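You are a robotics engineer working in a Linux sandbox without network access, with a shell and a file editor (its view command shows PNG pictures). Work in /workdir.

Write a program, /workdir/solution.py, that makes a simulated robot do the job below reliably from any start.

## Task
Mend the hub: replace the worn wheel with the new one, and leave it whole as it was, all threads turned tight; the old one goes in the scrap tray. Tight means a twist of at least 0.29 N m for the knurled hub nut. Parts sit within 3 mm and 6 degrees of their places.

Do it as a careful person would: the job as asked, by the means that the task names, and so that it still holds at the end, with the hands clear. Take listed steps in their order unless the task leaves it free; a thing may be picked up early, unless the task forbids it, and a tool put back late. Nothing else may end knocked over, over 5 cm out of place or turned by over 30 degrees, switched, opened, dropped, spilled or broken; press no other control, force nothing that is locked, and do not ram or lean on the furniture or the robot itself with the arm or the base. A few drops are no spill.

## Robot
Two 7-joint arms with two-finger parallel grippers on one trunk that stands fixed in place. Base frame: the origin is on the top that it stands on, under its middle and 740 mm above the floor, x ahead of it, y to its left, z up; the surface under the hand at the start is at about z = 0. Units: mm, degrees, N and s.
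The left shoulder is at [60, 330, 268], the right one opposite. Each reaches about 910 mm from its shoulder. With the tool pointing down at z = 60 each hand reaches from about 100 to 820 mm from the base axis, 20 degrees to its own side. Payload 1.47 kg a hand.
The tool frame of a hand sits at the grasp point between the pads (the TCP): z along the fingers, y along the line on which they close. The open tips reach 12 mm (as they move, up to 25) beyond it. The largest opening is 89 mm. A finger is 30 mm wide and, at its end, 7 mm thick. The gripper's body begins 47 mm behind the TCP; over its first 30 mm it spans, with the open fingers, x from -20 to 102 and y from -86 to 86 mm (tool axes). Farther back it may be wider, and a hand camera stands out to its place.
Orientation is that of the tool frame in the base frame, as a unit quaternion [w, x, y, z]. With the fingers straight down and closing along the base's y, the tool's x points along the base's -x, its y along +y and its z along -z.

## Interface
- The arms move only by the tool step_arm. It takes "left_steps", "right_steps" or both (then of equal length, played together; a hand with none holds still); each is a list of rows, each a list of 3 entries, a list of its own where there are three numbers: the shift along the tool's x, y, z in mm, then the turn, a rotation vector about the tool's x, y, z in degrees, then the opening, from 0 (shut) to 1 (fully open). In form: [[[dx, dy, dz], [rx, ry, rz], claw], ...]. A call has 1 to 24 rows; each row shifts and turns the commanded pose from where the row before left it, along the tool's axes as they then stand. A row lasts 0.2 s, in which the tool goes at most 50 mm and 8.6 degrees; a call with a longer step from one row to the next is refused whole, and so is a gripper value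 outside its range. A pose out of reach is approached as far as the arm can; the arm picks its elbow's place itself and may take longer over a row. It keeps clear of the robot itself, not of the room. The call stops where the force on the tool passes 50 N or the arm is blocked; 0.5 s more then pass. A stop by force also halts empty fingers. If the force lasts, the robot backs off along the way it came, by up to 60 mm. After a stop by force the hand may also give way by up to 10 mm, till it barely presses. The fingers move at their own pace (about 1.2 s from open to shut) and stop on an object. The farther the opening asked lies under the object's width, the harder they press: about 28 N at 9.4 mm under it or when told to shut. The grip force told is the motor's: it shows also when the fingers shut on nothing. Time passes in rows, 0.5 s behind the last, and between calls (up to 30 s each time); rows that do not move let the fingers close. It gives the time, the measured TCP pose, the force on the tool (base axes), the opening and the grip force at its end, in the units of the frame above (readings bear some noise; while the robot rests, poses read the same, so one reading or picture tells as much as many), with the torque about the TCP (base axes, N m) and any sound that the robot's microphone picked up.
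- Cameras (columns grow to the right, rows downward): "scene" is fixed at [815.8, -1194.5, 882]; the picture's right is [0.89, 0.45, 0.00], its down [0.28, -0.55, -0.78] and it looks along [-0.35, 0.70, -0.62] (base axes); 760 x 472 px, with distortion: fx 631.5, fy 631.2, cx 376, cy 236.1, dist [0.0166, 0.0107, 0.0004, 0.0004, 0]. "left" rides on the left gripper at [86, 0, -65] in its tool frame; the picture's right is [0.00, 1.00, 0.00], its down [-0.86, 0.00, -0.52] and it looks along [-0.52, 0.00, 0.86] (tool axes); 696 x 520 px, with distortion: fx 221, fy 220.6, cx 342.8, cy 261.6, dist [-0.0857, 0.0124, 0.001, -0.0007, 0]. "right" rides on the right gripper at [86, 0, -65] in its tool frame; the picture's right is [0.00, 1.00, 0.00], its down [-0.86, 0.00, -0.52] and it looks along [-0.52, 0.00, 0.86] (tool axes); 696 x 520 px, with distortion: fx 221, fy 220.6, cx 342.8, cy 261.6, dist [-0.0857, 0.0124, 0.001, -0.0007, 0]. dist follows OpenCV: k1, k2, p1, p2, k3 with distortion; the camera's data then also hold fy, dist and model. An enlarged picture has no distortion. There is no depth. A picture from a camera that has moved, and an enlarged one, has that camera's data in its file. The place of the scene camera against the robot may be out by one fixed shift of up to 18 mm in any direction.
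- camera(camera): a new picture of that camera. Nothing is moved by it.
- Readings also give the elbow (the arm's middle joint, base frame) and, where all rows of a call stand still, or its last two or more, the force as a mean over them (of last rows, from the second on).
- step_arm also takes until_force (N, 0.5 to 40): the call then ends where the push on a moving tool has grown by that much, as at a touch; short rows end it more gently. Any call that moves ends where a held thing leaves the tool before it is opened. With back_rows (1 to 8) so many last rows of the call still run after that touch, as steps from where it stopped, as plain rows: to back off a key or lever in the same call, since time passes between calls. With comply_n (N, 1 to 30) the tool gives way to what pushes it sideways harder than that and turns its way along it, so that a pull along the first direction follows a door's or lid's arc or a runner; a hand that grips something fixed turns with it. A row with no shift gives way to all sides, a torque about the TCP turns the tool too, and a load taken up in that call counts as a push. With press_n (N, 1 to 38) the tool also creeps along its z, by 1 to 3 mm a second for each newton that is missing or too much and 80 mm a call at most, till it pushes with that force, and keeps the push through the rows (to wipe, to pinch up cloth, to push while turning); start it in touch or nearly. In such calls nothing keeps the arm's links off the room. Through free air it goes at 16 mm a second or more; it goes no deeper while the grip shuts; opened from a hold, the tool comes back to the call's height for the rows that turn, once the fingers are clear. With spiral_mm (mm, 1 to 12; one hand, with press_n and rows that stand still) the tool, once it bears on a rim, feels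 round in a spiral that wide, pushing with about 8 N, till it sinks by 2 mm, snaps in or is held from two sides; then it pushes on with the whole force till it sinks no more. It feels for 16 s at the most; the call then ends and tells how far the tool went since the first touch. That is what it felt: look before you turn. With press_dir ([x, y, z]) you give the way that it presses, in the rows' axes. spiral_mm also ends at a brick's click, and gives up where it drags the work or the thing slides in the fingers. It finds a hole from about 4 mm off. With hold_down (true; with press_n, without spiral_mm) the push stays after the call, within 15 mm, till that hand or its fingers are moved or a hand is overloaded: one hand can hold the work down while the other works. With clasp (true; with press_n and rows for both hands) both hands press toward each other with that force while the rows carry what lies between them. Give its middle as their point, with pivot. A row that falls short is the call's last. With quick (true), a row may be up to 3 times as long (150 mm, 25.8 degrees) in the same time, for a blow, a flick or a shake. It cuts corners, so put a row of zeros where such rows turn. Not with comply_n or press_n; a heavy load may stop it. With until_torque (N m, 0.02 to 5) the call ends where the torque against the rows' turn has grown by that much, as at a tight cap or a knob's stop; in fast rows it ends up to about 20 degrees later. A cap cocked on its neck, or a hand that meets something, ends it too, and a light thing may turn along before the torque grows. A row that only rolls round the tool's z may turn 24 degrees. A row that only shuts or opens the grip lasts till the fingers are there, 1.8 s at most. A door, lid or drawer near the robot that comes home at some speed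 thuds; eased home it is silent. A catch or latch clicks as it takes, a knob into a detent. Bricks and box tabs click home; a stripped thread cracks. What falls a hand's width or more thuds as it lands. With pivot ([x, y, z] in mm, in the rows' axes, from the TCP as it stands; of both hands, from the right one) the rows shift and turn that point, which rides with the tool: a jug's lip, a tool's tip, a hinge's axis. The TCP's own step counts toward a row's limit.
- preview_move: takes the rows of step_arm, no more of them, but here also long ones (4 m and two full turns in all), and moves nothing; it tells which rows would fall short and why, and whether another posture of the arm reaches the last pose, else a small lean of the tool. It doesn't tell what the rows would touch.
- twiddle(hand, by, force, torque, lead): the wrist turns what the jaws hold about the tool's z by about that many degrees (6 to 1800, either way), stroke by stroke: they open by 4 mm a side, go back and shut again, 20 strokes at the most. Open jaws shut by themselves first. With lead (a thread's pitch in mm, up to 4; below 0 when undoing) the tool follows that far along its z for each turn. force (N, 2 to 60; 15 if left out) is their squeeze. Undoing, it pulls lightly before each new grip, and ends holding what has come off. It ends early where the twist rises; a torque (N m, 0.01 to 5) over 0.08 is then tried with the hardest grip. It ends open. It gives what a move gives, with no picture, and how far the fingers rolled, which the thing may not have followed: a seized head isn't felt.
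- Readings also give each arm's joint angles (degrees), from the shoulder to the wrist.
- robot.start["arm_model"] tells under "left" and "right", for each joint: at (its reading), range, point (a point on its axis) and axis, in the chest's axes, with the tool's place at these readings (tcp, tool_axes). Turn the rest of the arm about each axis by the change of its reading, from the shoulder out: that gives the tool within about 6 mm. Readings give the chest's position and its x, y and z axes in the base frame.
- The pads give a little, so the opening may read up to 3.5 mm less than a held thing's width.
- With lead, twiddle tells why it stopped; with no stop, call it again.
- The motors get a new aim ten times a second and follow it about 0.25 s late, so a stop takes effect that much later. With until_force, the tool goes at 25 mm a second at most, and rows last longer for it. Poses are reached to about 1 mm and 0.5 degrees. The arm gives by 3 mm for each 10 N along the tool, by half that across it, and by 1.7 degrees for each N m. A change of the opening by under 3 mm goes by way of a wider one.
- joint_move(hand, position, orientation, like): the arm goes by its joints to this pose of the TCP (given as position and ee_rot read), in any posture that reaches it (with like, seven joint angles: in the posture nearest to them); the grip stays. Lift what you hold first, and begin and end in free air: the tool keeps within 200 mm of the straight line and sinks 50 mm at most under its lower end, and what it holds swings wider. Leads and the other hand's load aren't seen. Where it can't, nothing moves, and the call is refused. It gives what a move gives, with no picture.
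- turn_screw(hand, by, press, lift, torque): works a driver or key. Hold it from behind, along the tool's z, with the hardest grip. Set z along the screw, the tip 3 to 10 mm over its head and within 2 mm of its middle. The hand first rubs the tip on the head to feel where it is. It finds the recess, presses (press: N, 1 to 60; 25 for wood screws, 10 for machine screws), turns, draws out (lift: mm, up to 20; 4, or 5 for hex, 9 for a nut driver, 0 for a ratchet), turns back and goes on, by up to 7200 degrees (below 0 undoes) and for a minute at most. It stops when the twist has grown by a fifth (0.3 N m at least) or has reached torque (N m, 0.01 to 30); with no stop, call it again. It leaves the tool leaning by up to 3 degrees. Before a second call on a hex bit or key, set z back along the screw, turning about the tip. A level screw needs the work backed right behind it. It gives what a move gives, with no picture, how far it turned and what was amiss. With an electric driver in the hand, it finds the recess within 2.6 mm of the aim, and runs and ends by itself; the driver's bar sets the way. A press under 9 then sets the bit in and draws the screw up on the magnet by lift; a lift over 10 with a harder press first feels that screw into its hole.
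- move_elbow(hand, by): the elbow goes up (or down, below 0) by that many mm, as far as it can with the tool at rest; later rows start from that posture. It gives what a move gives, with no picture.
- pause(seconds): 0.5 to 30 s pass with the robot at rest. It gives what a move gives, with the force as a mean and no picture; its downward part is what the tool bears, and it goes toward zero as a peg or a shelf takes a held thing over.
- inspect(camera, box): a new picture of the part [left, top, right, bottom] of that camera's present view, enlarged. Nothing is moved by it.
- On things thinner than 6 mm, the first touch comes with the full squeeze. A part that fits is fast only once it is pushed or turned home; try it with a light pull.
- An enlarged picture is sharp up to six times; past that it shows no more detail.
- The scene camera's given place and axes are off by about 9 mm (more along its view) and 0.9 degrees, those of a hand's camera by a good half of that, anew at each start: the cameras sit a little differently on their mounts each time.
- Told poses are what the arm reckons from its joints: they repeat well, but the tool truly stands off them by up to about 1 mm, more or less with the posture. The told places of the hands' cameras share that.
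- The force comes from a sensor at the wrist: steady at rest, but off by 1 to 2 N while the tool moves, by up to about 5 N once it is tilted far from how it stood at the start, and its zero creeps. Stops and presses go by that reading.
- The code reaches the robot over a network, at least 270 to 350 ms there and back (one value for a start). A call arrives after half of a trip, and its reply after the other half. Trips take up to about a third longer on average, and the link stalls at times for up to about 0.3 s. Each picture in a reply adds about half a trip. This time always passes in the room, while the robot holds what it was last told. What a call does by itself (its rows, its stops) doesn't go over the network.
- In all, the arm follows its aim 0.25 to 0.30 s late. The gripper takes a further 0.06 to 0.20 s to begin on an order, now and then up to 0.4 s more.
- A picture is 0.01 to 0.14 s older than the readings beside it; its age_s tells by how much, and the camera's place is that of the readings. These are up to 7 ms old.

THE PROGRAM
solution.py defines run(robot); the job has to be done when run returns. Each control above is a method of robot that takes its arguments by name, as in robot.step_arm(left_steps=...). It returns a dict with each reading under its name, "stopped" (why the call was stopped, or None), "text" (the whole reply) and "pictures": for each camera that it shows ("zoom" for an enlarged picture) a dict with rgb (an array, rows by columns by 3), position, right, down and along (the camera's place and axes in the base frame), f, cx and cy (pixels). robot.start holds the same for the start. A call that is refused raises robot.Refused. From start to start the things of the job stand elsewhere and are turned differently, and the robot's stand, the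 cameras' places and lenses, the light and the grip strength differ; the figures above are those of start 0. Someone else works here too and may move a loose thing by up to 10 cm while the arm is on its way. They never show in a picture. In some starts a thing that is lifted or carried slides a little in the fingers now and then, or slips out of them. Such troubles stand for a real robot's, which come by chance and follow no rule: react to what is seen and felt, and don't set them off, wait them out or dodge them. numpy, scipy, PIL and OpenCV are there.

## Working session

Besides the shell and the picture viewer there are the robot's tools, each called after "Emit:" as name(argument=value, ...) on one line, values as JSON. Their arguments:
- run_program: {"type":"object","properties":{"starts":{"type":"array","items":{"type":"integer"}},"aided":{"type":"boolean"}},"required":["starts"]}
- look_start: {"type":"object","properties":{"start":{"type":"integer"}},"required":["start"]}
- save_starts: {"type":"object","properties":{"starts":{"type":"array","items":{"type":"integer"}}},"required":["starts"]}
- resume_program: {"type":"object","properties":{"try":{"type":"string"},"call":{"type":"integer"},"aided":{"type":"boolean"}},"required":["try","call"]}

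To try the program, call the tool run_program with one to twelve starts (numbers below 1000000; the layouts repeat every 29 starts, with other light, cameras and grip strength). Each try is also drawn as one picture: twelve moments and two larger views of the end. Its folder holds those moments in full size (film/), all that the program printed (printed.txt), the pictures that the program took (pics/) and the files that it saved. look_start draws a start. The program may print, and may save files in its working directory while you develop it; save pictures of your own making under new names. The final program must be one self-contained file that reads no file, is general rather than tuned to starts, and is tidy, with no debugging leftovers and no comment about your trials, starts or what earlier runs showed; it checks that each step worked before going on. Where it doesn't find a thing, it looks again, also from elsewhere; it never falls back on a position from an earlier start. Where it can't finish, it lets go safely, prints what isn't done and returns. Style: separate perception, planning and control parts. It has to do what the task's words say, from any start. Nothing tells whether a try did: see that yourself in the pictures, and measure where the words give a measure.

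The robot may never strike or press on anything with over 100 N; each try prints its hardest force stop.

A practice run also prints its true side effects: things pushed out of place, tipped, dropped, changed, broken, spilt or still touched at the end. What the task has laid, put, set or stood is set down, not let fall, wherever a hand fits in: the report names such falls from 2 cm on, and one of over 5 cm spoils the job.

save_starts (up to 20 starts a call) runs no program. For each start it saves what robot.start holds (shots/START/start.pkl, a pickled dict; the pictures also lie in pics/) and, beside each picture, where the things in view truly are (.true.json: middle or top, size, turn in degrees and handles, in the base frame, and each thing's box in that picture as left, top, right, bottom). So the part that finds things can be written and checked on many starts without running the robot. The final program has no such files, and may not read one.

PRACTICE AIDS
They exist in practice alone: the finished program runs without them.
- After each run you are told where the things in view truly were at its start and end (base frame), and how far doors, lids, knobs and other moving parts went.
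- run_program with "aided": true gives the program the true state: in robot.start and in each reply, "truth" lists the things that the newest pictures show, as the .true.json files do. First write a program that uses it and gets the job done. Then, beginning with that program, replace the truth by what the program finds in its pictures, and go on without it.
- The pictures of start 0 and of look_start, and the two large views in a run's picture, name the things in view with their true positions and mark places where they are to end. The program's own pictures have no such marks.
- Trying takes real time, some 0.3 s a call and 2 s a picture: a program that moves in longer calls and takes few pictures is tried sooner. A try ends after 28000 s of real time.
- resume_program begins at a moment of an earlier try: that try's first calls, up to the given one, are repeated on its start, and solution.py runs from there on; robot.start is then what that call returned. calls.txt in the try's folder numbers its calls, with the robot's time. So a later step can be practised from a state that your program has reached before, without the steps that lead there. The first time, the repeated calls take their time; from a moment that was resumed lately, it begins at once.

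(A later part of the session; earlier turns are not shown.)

```bash
cd /workdir; cat src/a_base.py src/g_ctl.py
```

```text
"""Change the wheel on the hub.

One hand undoes the nut and parks it, the keyed collar and the flange on the
bench. A wheel is wider than a gripper opens, so both hands clasp it by the
rim. The worn wheel is set on the bench and taken on to the scrap tray by one
hand, with a finger in its bore. The new wheel is fitted, the small parts go
back in their order and the nut is turned tight against the wrist's sensor.

Sections: geometry, perception, planning, control, the job.
Units: mm, degrees, N and N m; everything is in the base frame unless noted.
"""
from dataclasses import dataclass

import cv2
import numpy as np
from scipy import ndimage
from scipy.optimize import least_squares, minimize
from scipy.spatial.transform import Rotation


# =============================================================================
# Geometry
# =============================================================================

@dataclass(frozen=True)
class Part:
    """A ring-shaped part. seat is the height of its underside on the hub; rings
    are the circles that show on it, each a radius and a height."""
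    name: str
    radius: float
    height: float
    seat: float
    rings: tuple


WHEEL_RINGS = ((74.75, 13), (34, 13), (17.25, 13))
NEW_WHEEL = Part("new wheel", 75.0, 13.0, 66.0, WHEEL_RINGS)
WORN_WHEEL = Part("worn wheel", 75.0, 13.0, 66.0, WHEEL_RINGS)
FLANGE = Part("outer flange", 29.0, 14.0, 79.0, ((28, 14), (29, 13), (11.2, 14)))
COLLAR = Part("keyed collar", 22.0, 10.0, 93.0, ((21.2, 10), (22, 9.2), (11.2, 10)))
NUT = Part("hub nut", 24.0, 19.0, 103.0, ((23.2, 19), (10.4, 19)))
WHEELS, SMALL_PARTS = (NEW_WHEEL, WORN_WHEEL), (NUT, COLLAR, FLANGE)

SPINDLE_TOP = 113.0
REST_SEAT = 56.0            # underside of the new wheel on its rest
HUB_SHAPE = ((78, 14), (32, 66), (11, SPINDLE_TOP))     # radius and top of each step
REST_SHAPE = ((52, REST_SEAT), (16, 65))
TRAY_SIZE = (220.0, 210.0)
TRAY_RIM, TRAY_FLOOR = 26.0, 4.0
LEAFLET_SIZE = (420.0, 193.0, 265.0)    # it leans back from its foot
PITCH = 1.5
FULL_OPENING = 88.8
CLASP_OPEN, CLASP_SHUT = 81.0, 70.0     # from a wheel's middle to each hand's TCP
CLASP_HEIGHT = 12.5                     # of those TCPs over the wheel's underside
WHEEL_CARRIED_AT = SPINDLE_TOP + 13
BORE_LEAN, BORE_OPENING = 35.0, 76.0    # of a hand that takes a wheel by its bore
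CAMERA_PLACE = (86.0, 0.0, -65.0)       # in the tool frame
SIDES = ("left", "right")
UP = np.array([0.0, 0.0, 1.0])


@dataclass(frozen=True)
class Placed:
    """Where a thing stands and how it is turned."""
    place: np.ndarray
    angle: float

    def local(self, points):
        """The points' distances along the angle's bearing, across it and upward."""
        return np.moveaxis((points - self.place) @ turn(UP * self.angle), -1, 0)


class Trouble(Exception):
    """A step that did not work."""


def vec(*values):
    return np.array(values, float)


def at_height(point, z):
    return vec(point[0], point[1], z)


def direction(angle):
    """Level unit vector(s) at this bearing."""
    angle = np.radians(angle)
    return np.stack([np.cos(angle), np.sin(angle), np.zeros_like(angle)], -1)


def bearing(vector):
    return float(np.degrees(np.arctan2(vector[1], vector[0])))


def wrapped(angle):
    return (angle + 180.0) % 360.0 - 180.0


def level_distance(a, b):
    return np.hypot(a[..., 0] - b[..., 0], a[..., 1] - b[..., 1])


def turn(rotation_vectors):
    return Rotation.from_rotvec(rotation_vectors, degrees=True).as_matrix()


def pose(point, heading, lean=0.0):
    """A hand's pose: the TCP, the bearing of the camera's side and how far that is raised."""
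    return vec(*point[:3], heading, lean)


def shifted(hand_pose, shift):
    return hand_pose + vec(*shift, 0, 0)


def raised_to(hand_pose, z):
    return pose(at_height(hand_pose, z), *hand_pose[3:])


def divided(poses, stride, turning):
    """The poses after the first, with as many between them as the steps' sizes ask for."""
    path = []
    for a, b in zip(poses, poses[1:]):
        count = max(np.linalg.norm((b - a)[..., :3], axis=-1).max() / stride,
                    np.linalg.norm((b - a)[..., 3:], axis=-1).max() / turning)
        path += list(np.linspace(a, b, int(count) + 2)[1:])
    return path


def tool_axes(poses):
    """The tool's x, y and z as columns, for one pose or many."""
    heading, lean = poses[..., 3:4], poses[..., 4:5]
    return turn(heading * UP) @ turn(lean * vec(0, -1, 0)) @ np.diag([1.0, -1.0, -1.0])


def tip_reach(opening):
    """How far the fingertips stand beyond the TCP; they swing on 55 mm links."""
    return float(np.sqrt(55.0 ** 2 - (opening / 2 - 8.9) ** 2) - 30.0)


def grip_height(part):
    """The TCP's height over a small part's underside, with the tips just clear of it."""
    return tip_reach(2 * part.radius) + 2.0


def clasp_poses(station, radius):
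    """Both open hands upright, back to back, at this radius from a station:
    a point between them, and the bearing from it of the left one."""
    return np.array([pose(station[:3] + radius * direction(angle), angle)
                     for angle in (station[3], station[3] + 180)])


def bore_grip_pose(place, heading, outside):
    """The corner of one finger in the bore of a wheel at this place, the other finger
    beyond its rim; outside is +1 or -1 for that finger's side along the tool's y."""
    axes = tool_axes(pose(place, heading, BORE_LEAN))
    depth = WORN_WHEEL.height - 1.5
    aside = depth / np.tan(np.radians(2 * BORE_LEAN))
    corners = place + 1.5 * UP - aside * direction(heading) + outside * 41 * axes[:, 1]
    return pose(corners - axes @ vec(-15, 0, tip_reach(62)), heading, BORE_LEAN)



# =============================================================================
# Control
# =============================================================================

class Hands:
    """Moves the hands and keeps the newest readings."""

    ROWS_PER_CALL = 24

    def __init__(self, robot):
        self.robot = robot
        self.readings = dict(robot.start)
        self.claws = dict.fromkeys(SIDES, 1.0)
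        self.arms = {side: Arm(side, robot.start) for side in SIDES}
        self.aims, self.aimed_axes = {}, {}
        for side in SIDES:
            self.start_afresh(side)

    def position(self, side):
        return np.array(self.readings[f"{side}_position"], float)

    def axes(self, side):
        return Rotation.from_quat(self.readings[f"{side}_ee_rot"], scalar_first=True).as_matrix()

    def pose(self, side):
        """The measured pose, its heading counted as the wrist is wound."""
        arm, place, x = self.arms[side], self.position(side), self.axes(side)[:, 0]
        roughly = bearing(place - arm.shoulder) - arm.mirror * self.joints(side)[6]
        return pose(place, roughly + wrapped(bearing(x) - roughly), np.degrees(np.arcsin(x[2])))

    def joints(self, side):
        return np.array(self.readings[f"{side}_joint angles"], float)

    def width(self, side):
        return self.readings[f"{side}_gripper_width"]

    def force(self, side):
        return np.array(self.readings[f"{side}_ft_force"], float)

    def twist(self, side):
        """The torque on the tool about the upright."""
        return self.readings[f"{side}_wrist_torque"][2]

    def note(self, reply):
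        self.readings.update(reply)
        for side in SIDES:
            if f"{side}_mean force" in reply:
                self.readings[f"{side}_ft_force"] = reply[f"{side}_mean force"]
        return reply

    def start_afresh(self, side):
        """Reckon the next move from where the hand is, not from where it was sent."""
        self.aims[side], self.aimed_axes[side] = self.pose(side), self.axes(side)

    def rows(self, side, path):
        """The path as steps along and about the tool's own axes."""
        rows, place, axes = [], self.aims[side][:3], self.aimed_axes[side]
        for target in path:
            shift = (target[:3] - place) @ axes
            twist = Rotation.from_matrix(axes.T @ tool_axes(target)).as_rotvec(degrees=True)
            rows.append([shift.round(4).tolist(), twist.round(4).tolist(), self.claws[side]])
            place, axes = target[:3], tool_axes(target)
        return rows

    def play(self, paths, **options):
        """Send the hands along finely divided paths. True if a touch or twist
        that was asked for ended the move; any other stop is trouble."""
        length = max(map(len, paths.values()))
        for first in range(0, length, self.ROWS_PER_CALL):
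            steps = {}
            for side, path in paths.items():
                part = path[first:first + self.ROWS_PER_CALL]
                steps[f"{side}_steps"] = self.rows(side, part)
                self.aims[side], self.aimed_axes[side] = part[-1], tool_axes(part[-1])
            reply = self.note(self.robot.step_arm(**steps, **options))
            fell_short = "out of reach" in reply["text"]
            if reply["stopped"] or fell_short or "press_n" in options:
                for side in paths:
                    self.start_afresh(side)
            if fell_short:
                raise Trouble("a pose was out of reach")
            if reply["stopped"]:
                if not options:
                    raise Trouble(reply["stopped"])
                return True
        return False

    def move(self, side, *poses, stride=30.0, turning=8.0, settle=0, **options):
        """Go straight through the poses, by at most stride and turning in each row."""
        path = divided([self.aims[side], *poses], stride, turning)
        return self.play({side: path + path[-1:] * settle}, **options)

    def continued(self, pairs):
        """The hands' present aims and then these pairs, with no jump in their headings."""
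        pairs = np.array([[self.aims[side] for side in SIDES], *pairs])
        pairs[..., 3] = np.unwrap(pairs[..., 3], axis=0, period=360)
        return list(pairs)

    def both_can_reach(self, pairs):
        """Whether the robot itself expects to get through these pairs of poses."""
        path = np.array(self.continued(pairs)[1:])
        steps = {f"{side}_steps": self.rows(side, path[:, i]) for i, side in enumerate(SIDES)}
        return "fall short" not in self.robot.preview_move(**steps)["text"]

    def move_both(self, *pairs, stride=20.0, settle=0, **options):
        """As move, for pairs of poses; each hand turns the short way."""
        path = divided(self.continued(pairs), stride, 6.0)
        path = np.array(path + path[-1:] * settle)
        return self.play({side: path[:, i] for i, side in enumerate(SIDES)}, **options)

    def rest(self, *sides):
        """Stand still for a moment, for steady readings."""
        self.play({side: [self.aims[side]] * 3 for side in sides})

    def swing(self, side, joints):
        """Go by the joints to this posture."""
        place, axes, _, _ = self.arms[side].frames(joints[None])
        try:
            reply = self.note(self.robot.joint_move(
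                hand=side, position=place[0].tolist(), like=joints.tolist(),
                orientation=Rotation.from_matrix(axes[0]).as_quat(scalar_first=True).tolist()))
        except self.robot.Refused as refusal:
            raise Trouble(str(refusal)) from refusal
        self.start_afresh(side)
        if reply["stopped"]:
            raise Trouble(reply["stopped"])

    def open_to(self, side, opening):
        self.claws[side] = float(np.clip(opening / FULL_OPENING, 0, 1))
        self.play({side: [self.aims[side]]})
```

```bash
cd /workdir; cat src/h_job.py src/z_log.py; cat mk.sh
```

```text
# =============================================================================
# The job
# =============================================================================

class Job:
    """The steps of the wheel change. Each begins by looking, so each can be tried again."""

    WORKER = "left"                 # the hand that has the most room at the hub
    LOOKOUTS = {"left": vec(270, -20, 430), "right": vec(330, -400, 430)}
    WAITING = {"left": pose(vec(270, 40, 400), -50), "right": pose(vec(300, -500, 400), -35)}
    OVER_ALL = 172.0                # a TCP this high passes over the hub with what it holds
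    TIGHT = 0.29

    def __init__(self, robot):
        self.hands, self.room = Hands(robot), Room()
        self.planner = Planner(self.room, self.hands)
        self.cameras = {side: Camera(robot, side, self.hands) for side in SIDES}
        self.hub_by = {}            # the hub's axis as each arm reckons it
        self.sighting_error = {}    # of each small part when it is seen in the fingers
        self.flat = None            # the bearing of the spindle's flat
        self.held = None
        self.wheel_stop = None

    # ---- getting about ------------------------------------------------------

    def travel(self, side, target, joints=None):
        """Bring an empty hand to the pose: straight if it is near, else by the joints."""
        self.hands.start_afresh(side)
        gap = np.abs(self.hands.pose(side) - target)
        if joints is None and gap.max() < 0.7:
            return
        if joints is None and gap[:3].max() < 60 and gap[3:].max() < 20:
            self.hands.move(side, target, settle=1)
            return
        if joints is None:
            joints = self.planner.postures(side, target[None])[0][0]
        for posture in self.planner.route(side, joints):
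            self.hands.swing(side, posture)

    def stand_by(self, side):
        if np.abs(self.hands.pose(side) - self.WAITING[side]).max() > 10:
            self.travel(side, self.WAITING[side])

    def make_room_for(self, side):
        self.stand_by(SIDES[side == "left"])

    def easy_heading(self, side, place):
        return bearing(place - self.hands.arms[side].shoulder)

    # ---- looking ------------------------------------------------------------

    def look_round(self):
        """See the bench from both hands, and bring the room up to date."""
        views = []
        for side in SIDES:
            self.hands.move(side, raised_to(self.hands.aims[side], self.LOOKOUTS[side][2]))
            for heading in (-170, -90, 0):
                self.travel(side, pose(self.LOOKOUTS[side], heading))
                views.append(self.cameras[side].whole())
        room = self.room
        room.bench = bare_bench(views)
        room.wall = find_wall(room.bench)
        room.leaflet = find_leaflet(room.bench, room.wall)
        room.tray = find_tray(views)
        if room.tray is None:
            raise Trouble("the scrap tray isn't to be seen")
        return views

    def survey(self):
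        views = self.look_round()
        found = {}
        for wheel, z in ((WORN_WHEEL, WORN_WHEEL.seat), (NEW_WHEEL, REST_SEAT)):
            found[wheel] = likely_places(views, wheel, WORK_AREA, [z], 3)
            if not found[wheel]:
                raise Trouble(f"the {wheel.name} isn't to be seen")
        self.room.rest = self.room.parts[NEW_WHEEL] = found[NEW_WHEEL][0]
        self.set_hub(found[WORN_WHEEL][0])
        for side in ("right", "left"):
            self.calibrate(side)
        self.wheel_stop = self.planner.wheel_stop()

    def set_hub(self, place):
        self.room.hub = at_height(place, 0.0)
        for part in (WORN_WHEEL, *SMALL_PARTS):
            self.room.parts[part] = self.room.seat_of(part)

    def calibrate(self, side):
        """Learn the camera's mount and the hub's place by seeing its wheel from four sides."""
        camera, seat = self.cameras[side], self.room.seat_of(WORN_WHEEL)
        camera.mount = np.zeros(6)
        views, sightings = [], []
        self.make_room_for(side)
        for angle, z, aside in ((135, 200, 30), (45, 310, 60), (-45, 200, 60), (-135, 310, 30)):
            self.travel(side, self.planner.best_pose(
                side, at_height(seat, z), self.easy_heading(side, seat) + angle, aside))
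            views.append(camera.close_up(seat, WORN_WHEEL.radius + 22))
            sighting, share = fit_rings(views[-1], WHEEL_RINGS[:1], seat, 25)
            if share < 0.5:
                raise Trouble("the hub isn't where it seemed to be")
            sightings.append(sighting)
        mount, self.hub_by[side], misfit = fit_mount(views, sightings, WORN_WHEEL.seat)
        if misfit > 3:
            raise Trouble("the views of the hub don't agree")
        camera.mount = mount
        self.set_hub(self.hub_by[side])

    def sight(self, side, part, guess, reach=15):
        """Where the hand's camera now sees the part, near the guess, or None; and the view."""
        view = self.cameras[side].close_up(guess + part.height * UP, part.radius + reach)
        place, share = fit_rings(view, part.rings, guess, reach)
        return place if share > 0.45 and has_colour_of(view, part, place) else None, view

    def look_at(self, side, part, guess):
        """Go over the guess and sight the part there."""
        wheel = part in WHEELS
        above = at_height(guess, max(self.OVER_ALL, guess[2] + (140 if wheel else 70)))
        heading = self.easy_heading(side, guess if wheel else self.room.hub)
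        self.make_room_for(side)
        self.travel(side, self.planner.best_pose(side, above, heading, 45 if wheel else 0))
        place, view = self.sight(side, part, guess)
        if place is not None and abs(place[2] - guess[2]) < 2.5:
            ray = place + part.height * UP - view.position
            place = place + ray * (guess[2] - place[2]) / ray[2]
        return place

    def locate(self, side, part):
        """Find the part where it was last; failing that, wherever it has got to."""
        last = self.room.parts[part]
        place = self.look_at(side, part, last)
        if place is None:
            heights = {0.0, last[2], part.seat} | {
                self.room.parts[wheel][2] + wheel.height for wheel in WHEELS}
            for guess in likely_places(self.look_round(), part, Grid.around(last, 400, 2), heights, 5):
                place = self.look_at(side, part, guess)
                if place is not None:
                    break
            else:
                raise Trouble(f"the {part.name} isn't to be found")
        self.room.parts[part] = place
        return place

    # ---- the small parts ----------------------------------------------------

    def grip(self, part, squeeze=20.0):
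        """Shut the fingers to this much under the part's width, and make sure of it."""
        self.hands.open_to(self.WORKER, 2 * part.radius - squeeze)
        self.check_grip(part)

    def check_grip(self, part):
        if not -4.5 < self.hands.width(self.WORKER) - 2 * part.radius < 2.5:
            self.held = None
            raise Trouble(f"the {part.name} isn't in the fingers")
        self.held = part

    def release(self, part):
        self.hands.open_to(self.WORKER, 2 * part.radius + 14)
        self.held = None

    def rise(self, side):
        """Lift an empty hand straight up, clear of everything, and open it."""
        self.hands.start_afresh(side)
        here = self.hands.aims[side]
        if here[2] < self.OVER_ALL - 2:
            self.hands.move(side, raised_to(here, self.OVER_ALL))
        if self.hands.claws[side] < 1:
            self.hands.open_to(side, FULL_OPENING)

    def lower(self, side, target, force=4.0):
        """Go down to the pose, slowly at the last; how far above it a touch ended that."""
        near = shifted(target, 8 * UP)
        touched = self.hands.aims[side][2] > near[2] + 3 and self.hands.move(
            side, near, stride=5, until_force=10)
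        if not touched:
            self.hands.move(side, target, stride=1.5, until_force=force)
        return self.hands.position(side)[2] - target[2]

    def take_hold(self, part):
        """Find a small part and grip it round its rim."""
        side = self.WORKER
        place = self.locate(side, part)
        if self.room.is_seated(part):
            place = self.room.seat_of(part)
        target = self.planner.best_pose(
            side, place + grip_height(part) * UP, self.hands.pose(side)[3],
            without=[other for other, at in self.room.parts.items()
                     if level_distance(at, place) < other.radius])
        self.travel(side, raised_to(target, self.hands.position(side)[2]))
        self.hands.claws[side] = (2 * part.radius + 18) / FULL_OPENING
        self.hands.move(side, shifted(target, (part.height + 8) * UP), stride=25, settle=1)
        if self.hands.move(side, target, stride=4, until_force=8):
            raise Trouble(f"the fingers met something at the {part.name}")
        self.grip(part)

    def offset_in_hand(self, part):
        """Where the held part's underside is seen to be in the tool frame, and the view."""
        side = self.WORKER
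        place, view = self.sight(side, part, self.hands.position(side) - grip_height(part) * UP, 10)
        if place is None:
            raise Trouble(f"the {part.name} isn't seen lying level in the fingers")
        return (place - self.hands.position(side)) @ self.hands.axes(side), place, view

    def learn_seat(self, part):
        """With the part gripped on the spindle, note how it looks from the hand."""
        side = self.WORKER
        offset, place, view = self.offset_in_hand(part)
        true_offset = (self.room.seat_of(part) - self.hands.position(side)) @ self.hands.axes(side)
        self.sighting_error[part] = offset - true_offset
        if part is COLLAR:
            self.flat = find_mark(view, place)
            if self.flat is None:
                raise Trouble("the collar's mark isn't to be seen")

    def lift(self, part):
        side = self.WORKER
        here = self.hands.aims[side]
        if level_distance(here, self.room.hub) < 15:
            self.hands.move(side, raised_to(here, SPINDLE_TOP + grip_height(part) + 3), stride=5)
        self.hands.move(side, raised_to(here, SPINDLE_TOP + grip_height(part) + 14), stride=20)
        self.check_grip(part)

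    def park(self, part):
        """Set the held part down on a free piece of the bench."""
        side = self.WORKER
        over, down = self.planner.parking_way(side, part, self.wheel_stop)
        self.hands.move(side, over, shifted(down, 18 * UP), stride=25)
        self.room.parts[part] = at_height(down, 0.0)
        self.check_grip(part)
        if self.lower(side, shifted(down, -2 * UP)) > 15:
            raise Trouble(f"something lies where the {part.name} was to go")
        self.release(part)
        self.rise(side)

    def take_off(self, part):
        self.take_hold(part)
        if part not in self.sighting_error:
            self.learn_seat(part)
        if part is NUT and level_distance(self.room.parts[NUT], self.room.hub) < 5:
            self.unscrew()
        self.lift(part)
        self.park(part)

    def aim_at_spindle(self, part):
        """Bring the held part over the spindle; the hand's pose for it on its seat."""
        side, hands = self.WORKER, self.hands
        over = pose(at_height(self.room.hub, hands.aims[side][2]), hands.aims[side][3])
        for _ in range(3):
            over = hands.arms[side].unwound(over)
            hands.move(side, over, stride=25, settle=1)
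            self.check_grip(part)
            offset, place, view = self.offset_in_hand(part)
            offset -= self.sighting_error[part]
            tilt = fit_tilt(view, part.rings, place, hands.axes(side)[:, 1])
            if abs(tilt) > 3 or abs(offset[0]) > 8:
                raise Trouble(f"the {part.name} has slid askew in the fingers")
            hands.start_afresh(side)
            heading = hands.aims[side][3]
            if part is COLLAR:
                mark = find_mark(view, place)
                if mark is None:
                    raise Trouble("the collar's mark isn't to be seen")
                heading += wrapped(self.flat - mark)
            seated = pose(self.room.seat_of(part), heading)
            seated = shifted(seated, -tool_axes(seated) @ offset)
            over = raised_to(seated, over[2])
            if np.abs(over - hands.aims[side]).max() < 3:
                return seated
        raise Trouble(f"the {part.name} won't stay still in the fingers")

    def put_on(self, part):
        side = self.WORKER
        self.take_hold(part)
        self.lift(part)
        seated = self.aim_at_spindle(part)
        mouth = shifted(seated, (SPINDLE_TOP - part.seat) * UP)
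        self.hands.move(side, shifted(mouth, 3 * UP), stride=5, settle=1)
        self.room.parts[part] = self.room.seat_of(part)
        if part is NUT:
            self.screw_on(seated)
        else:
            self.hands.move(side, shifted(seated, -1.5 * UP), stride=1.5, until_force=8)
            if self.hands.position(side)[2] - seated[2] > 1.5:
                raise Trouble(f"the {part.name} doesn't go home")
        self.release(part)
        self.rise(side)
        self.locate(side, part)
        if not self.room.is_seated(part):
            raise Trouble(f"the {part.name} isn't on its seat")

    # ---- the thread ---------------------------------------------------------

    def roll_to(self, heading, on_thread=False, turning=23.5, **options):
        """Roll the working hand on the spot, rising and sinking with the thread if asked."""
        here = self.hands.aims[self.WORKER]
        climb = on_thread * PITCH * (heading - here[3]) / 360
        return self.hands.move(self.WORKER, pose(here[:3] + climb * UP, heading),
                               turning=turning, **options)

    def nut_is_caught(self):
        """Whether the thread holds the nut against a light pull."""
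        side, hands = self.WORKER, self.hands
        here = hands.aims[side]
        before = hands.force(side)[2]
        hands.move(side, shifted(here, 3.5 * UP), stride=2, settle=2)
        caught = hands.force(side)[2] < min(before, self.unloaded) - 4.5
        if caught:
            hands.move(side, here)
        return caught

    def unscrew(self):
        low, high = self.planner.stroke(self.WORKER)
        for _ in range(int(8 * 360 / max(high - low, 90))):
            self.release(NUT)
            self.roll_to(low, settle=2)
            self.unloaded = self.hands.force(self.WORKER)[2]
            self.grip(NUT)
            self.roll_to(high, on_thread=True)
            if not self.nut_is_caught():
                return
        raise Trouble("the nut doesn't come off")

    def screw_on(self, seated):
        raise SystemExit

    # ---- the wheels ---------------------------------------------------------

    def reach_for_clasp(self, clasp):
        """Bring both hands over the wheel; whether the robot agrees to the whole way."""
        pair = clasp_poses(clasp.stations[1], CLASP_OPEN)
        for side in SIDES:
            self.stand_by(side)
        for side, target in zip(SIDES, pair):
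            arm = self.hands.arms[side]
            target = arm.unwound(target)
            above = raised_to(target, self.OVER_ALL)
            self.travel(side, above, arm.postures(clasp.joints[side], target, above[None])[0][0])
        ends = [clasp_poses(clasp.stations[i], CLASP_OPEN) for i in (0, -1, -2)]
        way = [clasp_poses(station, CLASP_SHUT) for station in clasp.stations]
        return self.hands.both_can_reach(ends[:1] + way + ends[1:])

    def squeeze(self, station):
        """The force with which the hands press on what is between them."""
        forces = [self.hands.force(side) - self.idle_forces[side] for side in SIDES]
        return (forces[0] - forces[1]) @ direction(station[3]) / 2

    def carry_wheel(self, wheel, goal):
        hands = self.hands
        start = self.room.parts[wheel]
        for clasp in self.planner.clasps(wheel, start, goal)[:12:3]:
            if self.reach_for_clasp(clasp):
                break
        else:
            raise Trouble(f"the hands find no way with the {wheel.name}")
        first, last = clasp.stations[[0, -1]]
        up = vec(0, 0, 1, 0)
        hands.move_both(clasp_poses(first + 22 * up, CLASP_OPEN))
        if hands.move_both(clasp_poses(first, CLASP_OPEN), stride=4, settle=3, until_force=8):
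            raise Trouble(f"the fingers met something at the {wheel.name}")
        self.idle_forces = {side: hands.force(side) for side in SIDES}
        radius, trim = CLASP_SHUT + 1.5, np.zeros((2, 5))
        for _ in range(3):
            hands.move_both(clasp_poses(first, radius) + trim, stride=2.5, settle=3)
            trim[:, 2] += [first[2] - hands.position(side)[2] for side in SIDES]
            radius -= np.clip((16 - self.squeeze(first)) / 3.5, -2, 2.5)
        if self.squeeze(first) < 8:
            raise Trouble(f"the {wheel.name} isn't between the hands")
        self.held = wheel
        hands.move_both(clasp_poses(first + 15 * up, radius) + trim, stride=2.5, settle=3)
        hands.move_both(clasp_poses(clasp.stations[1], radius) + trim, stride=8, settle=3)
        hands.move_both(*[clasp_poses(station, radius) + trim for station in clasp.stations[2:-1]],
                        settle=3)
        trim[:, 2] += [clasp.stations[-2, 2] - hands.position(side)[2] for side in SIDES]
        trim[:, :2] += last[:2] - np.mean([hands.position(side) for side in SIDES], 0)[:2]
        self.room.parts[wheel] = goal
        hands.move_both(clasp_poses(last + 16 * up, radius) + trim, stride=10, settle=3)
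        trim[:, :2] += last[:2] - np.mean([hands.position(side) for side in SIDES], 0)[:2]
        hands.move_both(clasp_poses(last + 14 * up, radius) + trim,
                        clasp_poses(last + 0.5 * up, radius) + trim, stride=1.5, settle=3)
        hands.move_both(clasp_poses(last + 1.0 * up, CLASP_OPEN), stride=2.5)
        self.held = None
        hands.move_both(clasp_poses(np.r_[at_height(last, self.OVER_ALL), last[3]], CLASP_OPEN))
        self.part_hands()

    def part_hands(self):
        try:
            self.stand_by("right")
        except Trouble:
            self.stand_by("left")
            self.stand_by("right")

    def take_off_wheel(self):
        self.room.parts[WORN_WHEEL] = np.mean(list(self.hub_by.values()), 0)
        self.carry_wheel(WORN_WHEEL, self.wheel_stop)

    def scrap_wheel(self):
        side, hands = "right", self.hands
        at_wheel, lifted, over_tray, in_tray = self.planner.scrap_way(self.locate(side, WORN_WHEEL))[1]
        self.travel(side, raised_to(at_wheel, self.OVER_ALL))
        hands.claws[side] = BORE_OPENING / FULL_OPENING
        hands.move(side, shifted(at_wheel, 22 * UP), stride=25, settle=1)
        if self.lower(side, at_wheel, 6) > 3:
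            raise Trouble("the finger doesn't go into the worn wheel's bore")
        hands.open_to(side, 0)
        hands.move(side, shifted(at_wheel, 15 * UP), stride=3, settle=2)
        hands.move(side, lifted, over_tray, shifted(in_tray, 16 * UP), stride=15, settle=2)
        self.lower(side, in_tray)
        hands.open_to(side, BORE_OPENING - 4)
        hands.move(side, shifted(hands.aims[side], 25 * UP), stride=5, settle=2)
        self.rise(side)
        self.room.parts[WORN_WHEEL] = at_height(self.room.tray.place, TRAY_FLOOR)
        self.locate(side, WORN_WHEEL)

    def fit_wheel(self):
        self.locate(self.WORKER, NEW_WHEEL)
        self.carry_wheel(NEW_WHEEL, np.mean(list(self.hub_by.values()), 0))
        self.locate(self.WORKER, NEW_WHEEL)
        if not self.room.is_seated(NEW_WHEEL):
            raise Trouble("the new wheel isn't on its seat")


def run(robot):
    job = Job(robot)
    job.survey()
    for part in SMALL_PARTS:
        job.take_off(part)
    job.take_off_wheel()
    job.scrap_wheel()
    job.fit_wheel()
    for part in SMALL_PARTS[::-1]:
        job.put_on(part)


# ---- development only: logging wrapper ----
import pickle as _pickle, re as _re
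_log = open("log.txt", "w", buffering=1)
np.set_printoptions(precision=1, suppress=True, linewidth=220)
def LOG(*a): print(*a, file=_log)
class _Proxy:
    def __init__(s, robot): s.r = robot; s.start = robot.start; s.Refused = robot.Refused; s.n = 0
    def __getattr__(s, name):
        def call(**kw):
            s.n += 1
            r = getattr(s.r, name)(**kw)
            if name in ("camera", "inspect"): return r
            sides = [h for h in SIDES if h + "_steps" in kw or kw.get("hand") == h]
            opt = {k: v for k, v in kw.items() if k.startswith(("until", "press", "spiral", "comply"))}
            extra = [l[:150] for l in r["text"].split("\n") if l and not l.startswith(("left_", "right_", "chest", "time", "stopped", "head pan", "hardest press", "stops so far"))]
            line = f"{s.n} {r.get('time','')} {name[:4]}"
            for h in sides:
                if h + "_position" not in r: continue
                x = Rotation.from_quat(r[h + "_ee_rot"], scalar_first=True).as_matrix()[:, 0]
                line += f" {h[0]}{np.array(r[h+'_position'])} h{bearing(x):.1f} F{np.array(r.get(h+'_mean force', r[h+'_ft_force']))} T{r[h+'_wrist_torque'][2]} w{r[h+'_gripper_width']}"
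            LOG(_re.sub(r" +", " ", line).replace("[ ", "["), *([opt] if opt else []), (r["stopped"] or "")[:90], *extra)
            return r
        return call
def _trace(owner, name, show=lambda r: ""):
    f = getattr(owner, name) if not isinstance(owner, dict) else owner[name]
    def g(*a, **k):
        tag = " ".join(x.name if isinstance(x, Part) else x for x in a if isinstance(x, (Part, str)))
        if show is None:
            LOG("==", name, tag); j = a[0]
            _pickle.dump({k: v for k, v in j.__dict__.items() if k in ("hub_by", "flat", "wheel_stop")} | {"err": {p.name: v for p, v in j.sighting_error.items()}, "parts": {p.name: v for p, v in j.room.parts.items()},
              "room": {k: ((v.place, v.angle) if isinstance(v, Placed) else v) for k, v in j.room.__dict__.items() if k != "parts"}, "mount": {h: c.mount for h, c in j.cameras.items()}, "bal": {h: c.balance for h, c in j.cameras.items()}}, open(f"state{j.hands.robot.n}.pkl", "wb"))
        try: r = f(*a, **k)
        except Trouble as e: LOG("  !!", name, tag, e); raise
        if show is not None: LOG("  ->", name, tag, show(r))
        return r
    if isinstance(owner, dict): owner[name] = g
    else: setattr(owner, name, g)
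for _n in ("take_off", "put_on", "take_off_wheel", "scrap_wheel", "fit_wheel", "screw_on", "let_go"):
    if hasattr(Job, _n): _trace(Job, _n, None)
_trace(globals(), "fit_rings", lambda r: f"{r[0]} {r[1]:.2f}")
for _n in ("fit_tilt", "find_mark", "fit_mount", "find_tray", "find_leaflet", "find_wall", "likely_places"): _trace(globals(), _n, str)
_trace(Job, "locate", str)
_run = run
def run(robot): _run(_Proxy(robot))
#!/bin/bash
cd /workdir; cat src/a_base.py src/b_see.py src/b_see2.py src/b_see3.py src/c_arm.py src/d_room.py src/e_plan.py src/g_ctl.py src/h_job.py > sol_dev.py
[ "$1" = log ] && cat sol_dev.py src/z_log.py > solution.py
[ "$1" = final ] && cp sol_dev.py solution.py
python3 -m pyflakes sol_dev.py 2>/dev/null; true
```

```bash
cd /workdir; cat src/c_arm.py src/d_room.py src/e_plan.py
```

```text
# =============================================================================
# Planning
# =============================================================================

class Arm:
    """Kinematics and bulk of one arm, for many postures at once."""

    # Spheres round the hand: centre in the tool frame, and radius.
    HAND = np.array([
        [0, 0, -200, 44], [0, 0, -155, 44], [0, 0, -118, 48], [-36, 0, -110, 26],
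        [0, 28, -78, 31], [0, -28, -78, 31], [0, 65, -60, 22], [0, -65, -60, 22],
        [0, 56, -28, 18], [0, -56, -28, 18], [0, 48, -2, 15], [0, -48, -2, 15],
        [92, 0, -72, 24], [60, 0, -100, 14]], float)

    def __init__(self, side, start):
        model = start["arm_model"][side]
        chest, axes = np.array(start["chest position"]), np.array(start["chest axes"])
        self.mirror = 1.0 if side == "right" else -1.0
        self.zero = np.array(model["at"], float)
        self.limits = np.array(model["range"], float)
        self.points = chest + np.array(model["point"]) @ axes
        self.axes = np.array(model["axis"]) @ axes
        self.axes /= np.linalg.norm(self.axes, axis=1, keepdims=True)
        self.tcp = chest + np.array(model["tcp"]) @ axes
        self.tool = (np.array(model["tool_axes"]) @ axes).T
        self.shoulder = self.points[1]

    def frames(self, joints):
        """TCP, tool axes, and each joint's point and axis."""
        rotation = np.tile(np.eye(3), (len(joints), 1, 1))
        offset = np.zeros((len(joints), 3))
        points, axes = [], []
        for point, axis, angle in zip(self.points, self.axes, (joints - self.zero).T):
            points.append(rotation @ point + offset)
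            axes.append(rotation @ axis)
            rotation = rotation @ turn(angle[:, None] * axis)
            offset = points[-1] - rotation @ point
        return (rotation @ self.tcp + offset, rotation @ self.tool,
                np.stack(points, 1), np.stack(axes, 1))

    def unwound(self, poses):
        """The poses with their headings counted within the wrist's one turn."""
        poses = np.array(poses, float)
        out = poses[..., :2] - self.shoulder[:2]
        middle = np.degrees(np.arctan2(out[..., 1], out[..., 0]))
        poses[..., 3] = middle + wrapped(poses[..., 3] - middle)
        return poses

    def step_toward(self, joints, poses):
        """The least change of the joints that goes to the poses, and the gap before it."""
        tcp, tool, points, axes = self.frames(joints)
        twist = Rotation.from_matrix(tool_axes(poses) @ tool.swapaxes(1, 2)).as_rotvec()
        error = np.hstack([(poses[:, :3] - tcp) / 1000, twist])
        rates = np.concatenate([np.cross(axes, tcp[:, None] - points) / 1000, axes], 2)
        normal = rates.swapaxes(1, 2) @ rates + 1e-4 * np.eye(6)
        change = (rates @ np.linalg.solve(normal, error[..., None]))[..., 0]
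        return joints + np.degrees(change), 1000 * np.linalg.norm(error[:, :3], axis=1)

    def postures(self, joints, start, poses, steps=12):
        """The joints at each of the poses, come to straight from start, and their misses."""
        joints = np.tile(joints, (len(poses), 1))
        for share in np.minimum(np.arange(1, steps + 3) / steps, 1):
            joints, miss = self.step_toward(joints, start + (poses - start) * share)
        return joints, miss

    def upright(self, point):
        """A pose at this point, and its joints, with the whole arm in one upright plane."""
        out = bearing(point - self.shoulder)
        joints = vec(self.mirror * out, 0, 0, 120, 0, 60, 0)
        target = pose(point, out)
        start = pose(self.frames(joints[None])[0][0], out)
        return self.postures(joints, start, target[None])[0][0], target

    def follow(self, joints, path):
        """The joints along one finely divided path, and their misses."""
        joints, passed, misses = joints[None], [], []
        for target in path:
            for _ in range(2):
                joints, miss = self.step_toward(joints, target[None])
            passed.append(joints[0])
            misses.append(miss[0])
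        return np.array(passed), np.array(misses)

    def joint_margin(self, joints):
        return np.minimum(joints - self.limits[:, 0], self.limits[:, 1] - joints)

    def spheres(self, joints):
        """Centres and radii of spheres that cover the moving links; the hand's come last."""
        tcp, tool, points, axes = self.frames(joints)
        shoulder, elbow, wrist = points[:, 1], points[:, 3], points[:, 4]
        upper, fore = self.mirror * axes[:, 2], self.mirror * axes[:, 4]
        crook = wrist - fore * np.sum((wrist - elbow) * fore, 1, keepdims=True)
        by_shoulder, by_elbow = self.mirror * axes[:, 1], -self.mirror * axes[:, 3]
        by_wrist = -self.mirror * axes[:, 5]
        links = [
            (shoulder + 90 * by_shoulder, 52), (shoulder + 90 * by_shoulder + 60 * upper, 50),
            (shoulder + 85 * by_shoulder + 120 * upper, 52), (shoulder + 130 * upper, 52),
            (shoulder + 200 * upper, 46), (shoulder + 260 * upper, 48),
            (elbow, 48), (elbow + 85 * by_elbow, 48),
            ((elbow + crook) / 2 + 40 * fore + 100 * by_elbow, 42),
            (crook + 90 * fore + 85 * by_elbow, 45), (crook + 100 * fore, 48),
            (crook + 165 * fore, 43), (crook + 230 * fore, 43),
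            (crook + 245 * fore + 65 * by_wrist, 42), (wrist - 50 * fore + 75 * by_wrist, 38),
            (wrist + 65 * by_wrist, 42), (wrist, 42), (points[:, 6] - 90 * tool[..., 2], 45)]
        hand = tcp[:, None] + self.HAND[:, :3] @ tool.swapaxes(1, 2)
        centres = np.concatenate([np.stack([centre for centre, _ in links], 1), hand], 1)
        return centres, np.r_[[radius for _, radius in links], self.HAND[:, 3]]


def gap_to_post(points, centre, radius, top):
    aside = np.hypot(points[..., 0] - centre[0], points[..., 1] - centre[1]) - radius
    return np.hypot(np.maximum(aside, 0), np.maximum(points[..., 2] - top, 0))


def gap_to_mast(points):
    """The robot's own mast: a round foot, and a pole that leans back from it."""
    pole = np.hypot(0.97 * (points[..., 0] - 18 + 0.257 * points[..., 2]), points[..., 1]) - 24
    return np.minimum(pole, gap_to_post(points, (0, 0), 48, 48))


class Room:
    """What stands round the robot, as it was last seen."""

    def __init__(self):
        self.bench = self.wall = self.leaflet = self.tray = self.hub = self.rest = None
        self.parts = {}     # the middle of each part's underside

    def gaps(self, points, without=()):
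        """The distance from each point to the nearest thing, some parts left out."""
        gaps = [gap_to_mast(points)]
        gaps += [gap_to_post(points, place, part.radius, place[2] + part.height)
                 for part, place in self.parts.items() if part not in without]
        if self.hub is not None:
            gaps += [gap_to_post(points, self.hub, *size) for size in HUB_SHAPE]
        if self.rest is not None:
            gaps += [gap_to_post(points, self.rest, *size) for size in REST_SHAPE]
        if self.wall is not None:
            gaps.append(self.wall[1] - 15 - points @ self.wall[0])
        if self.leaflet is not None:
            width, depth, height = LEAFLET_SIZE
            back, side, z = self.leaflet.local(points)
            face = (z * depth - back * height) / np.hypot(depth, height)
            off = np.maximum.reduce([face, back - depth, z - height, 0 * z])
            gaps.append(np.hypot(np.maximum(abs(side) - width / 2 - 15, 0), off) - 10)
        if self.tray is not None:
            along, across, z = self.tray.local(points)
            rim = np.maximum(abs(along) - TRAY_SIZE[0] / 2, abs(across) - TRAY_SIZE[1] / 2)
            gaps.append(np.hypot(rim + 2, np.maximum(z - TRAY_RIM, 0)) - 2)
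        return np.minimum.reduce(gaps)

    def gap_round(self, part, places, without):
        """The least gap between the things and the part's underside at these places."""
        radii = part.radius * np.array([0.3, 0.65, 1.0])[:, None, None, None]
        return self.gaps(places[:, None] + radii * direction(np.arange(0, 360, 20)), without).min()

    def seat_of(self, part):
        return at_height(self.hub, part.seat)

    def is_seated(self, part):
        return np.linalg.norm(self.parts[part] - self.seat_of(part)) < 3

    def free_places(self, radius, spacing):
        """Places on the bench with bare top for this far round them."""
        bare = ndimage.distance_transform_edt(self.bench > 0) * WORK_AREA.step
        skip = round(spacing / WORK_AREA.step)
        places = WORK_AREA.points(0.0)[::skip, ::skip][bare[::skip, ::skip] > radius]
        return places[self.gaps(places) > radius]


@dataclass(frozen=True)
class Clasp:
    """A way for a wheel between both hands: its stations from where it lies to
    where it is set down, and the arms' joints at the second of them."""
    merit: float
    stations: np.ndarray
    joints: dict


class Planner:
    """Chooses poses and ways that keep the arms clear of the room and of each other."""

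    MARGIN = 5.0        # the least clearance that is accepted
    AMPLE = 25.0        # more than this is no better

    def __init__(self, room, hands):
        self.room, self.hands, self.arms = room, hands, hands.arms

    def own_clearance(self, side, joints, without=()):
        """For each posture, the room left to things and, counted alike, to the joints' ends."""
        arm = self.arms[side]
        centres, radii = arm.spheres(joints)
        gaps = self.room.gaps(centres, without)
        for column in (self.arms[name].shoulder for name in SIDES):
            gaps[:, 6:] = np.minimum(gaps[:, 6:], gap_to_post(centres[:, 6:], column, 55, 310))
        play = arm.joint_margin(joints) * [2, 2, 2, 20, 2, 2, 1]
        return np.minimum((gaps - radii).min(1), play.min(1))

    def mutual_clearance(self, joints):
        (left, radii), (right, _) = (self.arms[side].spheres(joints[side]) for side in SIDES)
        squares = (np.sum(left ** 2, -1)[:, :, None] + np.sum(right ** 2, -1)[:, None]
                   - 2 * left @ right.swapaxes(1, 2))
        return (np.sqrt(squares) - radii[:, None] - radii).min((1, 2))

    def clearance(self, side, joints, misses=0.0, without=()):
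        """As own_clearance, with the other arm where it is now."""
        both = {name: joints if name == side else self.hands.joints(name)[None] for name in SIDES}
        room = np.minimum(self.own_clearance(side, joints, without), self.mutual_clearance(both))
        return np.minimum(room, self.AMPLE) - 100 * (np.asarray(misses) > 1)

    def postures(self, side, poses):
        """Joints for poses near one another, with the elbow up, and their misses."""
        arm = self.arms[side]
        return arm.postures(*arm.upright(poses[:, :3].mean(0)), arm.unwound(poses))

    def path_clearance(self, side, poses, without=()):
        """The least clearance on straight lines through the poses, from where the hand is."""
        path = divided([self.hands.pose(side), *poses], 20, 10)
        return self.clearance(side, *self.arms[side].follow(self.hands.joints(side), path),
                              without).min()

    def route(self, side, goal):
        """Postures to swing through to the goal's: itself, or one other before it."""
        start = self.hands.joints(side)
        shares = np.linspace(0, 1, 16)[:, None, None]

        def least(a, b):
            joints = (a + shares * (b - a)).reshape(-1, 7)
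            return self.clearance(side, joints).reshape(len(shares), -1).min(0)

        wanted = self.clearance(side, np.array([start, goal])).min() - 3
        if least(start[None], goal[None])[0] >= wanted:
            return [goal]
        places = np.mgrid[150:451:75, -480:321:80, 220:421:100].reshape(3, -1).T
        detours, misses = self.postures(
            side, np.array([pose(place, bearing(place - self.arms[side].shoulder))
                            for place in places]))
        detours = np.vstack([np.c_[detours[misses < 1, :6], np.full(sum(misses < 1), roll)]
                             for roll in (start[6], (start[6] + goal[6]) / 2, goal[6])])
        clear = np.minimum(least(start[None], detours), least(detours, goal[None]))
        length = np.linalg.norm(detours - start, axis=1) + np.linalg.norm(detours - goal, axis=1)
        best = np.argmax(np.minimum(clear, wanted) - length / 100)
        if clear[best] < min(wanted, self.MARGIN):
            raise Trouble(f"no clear way for the {side} arm")
        return [detours[best], goal]

    def best_pose(self, side, target, heading, aside=0.0, without=()):
        """A clear pose near the wanted heading, with the target that far toward its camera."""
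        turns = wrapped(np.arange(0, 360, 15.0))
        poses = np.array([pose(target - aside * direction(angle), angle)
                          for angle in heading + turns])
        clear = self.clearance(side, *self.postures(side, poses), without)
        best = np.argmax(np.minimum(clear, 15) - abs(turns) / 20)
        if clear[best] < 0:
            raise Trouble(f"no room for the {side} hand there")
        return self.arms[side].unwound(poses[best])

    def stroke(self, side):
        """The lowest and highest headings to which the hand can roll where it is."""
        here, ends = self.hands.pose(side), []
        for way in (-1, 1):
            path = here + np.outer(way * np.arange(0, 340, 5), [0, 0, 0, 1, 0])
            joints, misses = self.arms[side].follow(self.hands.joints(side), path)
            clear = self.clearance(side, joints, misses, SMALL_PARTS) > 12
            clear[:4] = clear[4]
            ends.append(path[max(np.argmin(np.r_[clear, False]) - 1, 0), 3])
        return ends

    def parking_way(self, side, part, kept_free):
        """Poses over and at a free place near the hub where the held part can be left."""
        here = self.hands.pose(side)
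        places = self.room.free_places(part.radius + 25, 21)
        places = places[level_distance(places, self.room.hub) < 380]
        if len(places):
            poses = np.array([pose(at_height(place, grip_height(part)), here[3])
                              for place in places])
            clear = self.clearance(
                side, *self.arms[side].postures(self.hands.joints(side), here, poses), (part,))
            merit = (clear - level_distance(places, here) / 20
                     - 20 * (level_distance(places, kept_free) < 145))
            for down in poses[np.argsort(-merit)[:12]]:
                way = [raised_to(down, here[2]), down]
                if self.path_clearance(side, way, (part,)) > self.MARGIN:
                    return way
        raise Trouble(f"no free place for the {part.name}")

    def clasp_clearances(self, points, radii, bearings, without):
        """The clearance of a clasp at each point and bearing, and its joints at the first point."""
        pairs = np.array([clasp_poses(np.r_[point, angle], radius)
                          for point, radius in zip(points, radii) for angle in bearings])
        joints, clear = {}, []
        for i, side in enumerate(SIDES):
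            joints[side], misses = self.postures(side, pairs[:, i])
            clear.append(self.own_clearance(side, joints[side], without) - 100 * (misses > 1))
        clear = np.minimum.reduce([*clear, self.mutual_clearance(joints)])
        return clear.reshape(len(points), -1), joints

    def clasps(self, wheel, start, goal):
        """Ways to carry the wheel between both hands, the best first."""
        without = (wheel, *(part for part in SMALL_PARTS if self.room.is_seated(part)))
        bearings = np.arange(0, 360, 5.0)
        shares = np.linspace(0, 1, 8)
        sideways = direction(bearing(goal - start) + 90)
        found = []
        for bow in (0, 35, -35, 70, -70):
            over = [at_height(start + share * (goal - start), WHEEL_CARRIED_AT)
                    + 4 * bow * share * (1 - share) * sideways for share in shares]
            if self.room.gap_round(wheel, np.array(over), without) < 5:
                continue
            points = np.array([start, *over, goal]) + CLASP_HEIGHT * UP
            radii = [CLASP_OPEN] * 2 + [CLASP_SHUT] * (len(points) - 4) + [CLASP_OPEN] * 2
            table, joints = self.clasp_clearances(points, radii, bearings, without)
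            for swing in range(-24, 25, 2):
                cells = np.arange(len(bearings)) + swing * np.r_[0, shares, 1][:, None]
                clear = np.take_along_axis(table, cells.round().astype(int) % len(bearings), 1)
                merit = np.minimum(clear.min(0), 15) - abs(swing) / 5 - abs(bow) / 30
                merit += ndimage.uniform_filter1d(np.maximum(merit, 0), 7, mode="wrap") / 10
                for first in np.argsort(-merit)[:2]:
                    if clear[:, first].min() > 0:
                        found.append(Clasp(
                            merit[first], np.c_[points, 5 * cells[:, first]],
                            {side: joints[side][len(bearings) + first] for side in SIDES}))
            if any(clasp.merit > 14 for clasp in found):
                break
        return sorted(found, key=lambda clasp: -clasp.merit)

    def scrap_way(self, start):
        """How the right hand takes the worn wheel by its bore into the tray: the
        clearance, and its poses at the wheel, lifted, over the tray and in it."""
        tray, best = self.room.tray, (-np.inf, None)
        goal = at_height(tray.place, TRAY_FLOOR)
        for z in (TRAY_RIM + 14, 95, WHEEL_CARRIED_AT + 10):
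            over = np.linspace(at_height(start, z), at_height(goal, z), 6)
            if z > start[2] and self.room.gap_round(WORN_WHEEL, over, (WORN_WHEEL,)) > 10:
                break
        for outside in (-1, 1):
            ways = []
            for heading in np.arange(0, 360, 15.0):
                centred = -outside * 8 * direction(heading - 90)
                ways.append([bore_grip_pose(place, heading, outside)
                             for place in (start, *over[:-1], over[-1] + centred, goal + centred)])
            ways = self.arms["right"].unwound(ways)
            joints, misses = self.postures("right", ways.reshape(-1, 5))
            clear = self.own_clearance("right", joints, (WORN_WHEEL,)) - 100 * (misses > 1)
            clear = clear.reshape(len(ways), -1).min(1) - np.ptp(ways[..., 3], axis=1)
            if clear.max() > best[0]:
                best = clear.max(), ways[np.argmax(clear)][[0, 1, -2, -1]]
        return best

    def wheel_stop(self):
        """A place on the bench that both hands can bring the worn wheel to, and
        from which the right one can take it to the tray."""
        start = self.room.parts[WORN_WHEEL]
        places = self.room.free_places(WORN_WHEEL.radius + 12, 15)
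        left, right = (level_distance(places, self.arms[side].shoulder) for side in SIDES)
        places = places[(left < 775) & (right < 700) & (np.minimum(left, right) > 200)
                        & (places[:, 0] > 100)]
        detour = level_distance(places, start) + 2 * level_distance(places, self.room.tray.place)
        tried, best = [], (0.0, None)
        for place in places[np.argsort(detour)]:
            if any(level_distance(place, other) < 28 for other in tried):
                continue
            tried.append(place)
            clasps = self.clasps(WORN_WHEEL, start, place)
            merit = min(clasps[0].merit, 2 * self.scrap_way(place)[0]) if clasps else 0.0
            if merit > best[0]:
                best = merit, place
            if best[0] > 10 - len(tried) / 3:
                break
        if best[1] is None:
            raise Trouble("no free place for the worn wheel")
        return best[1]
```

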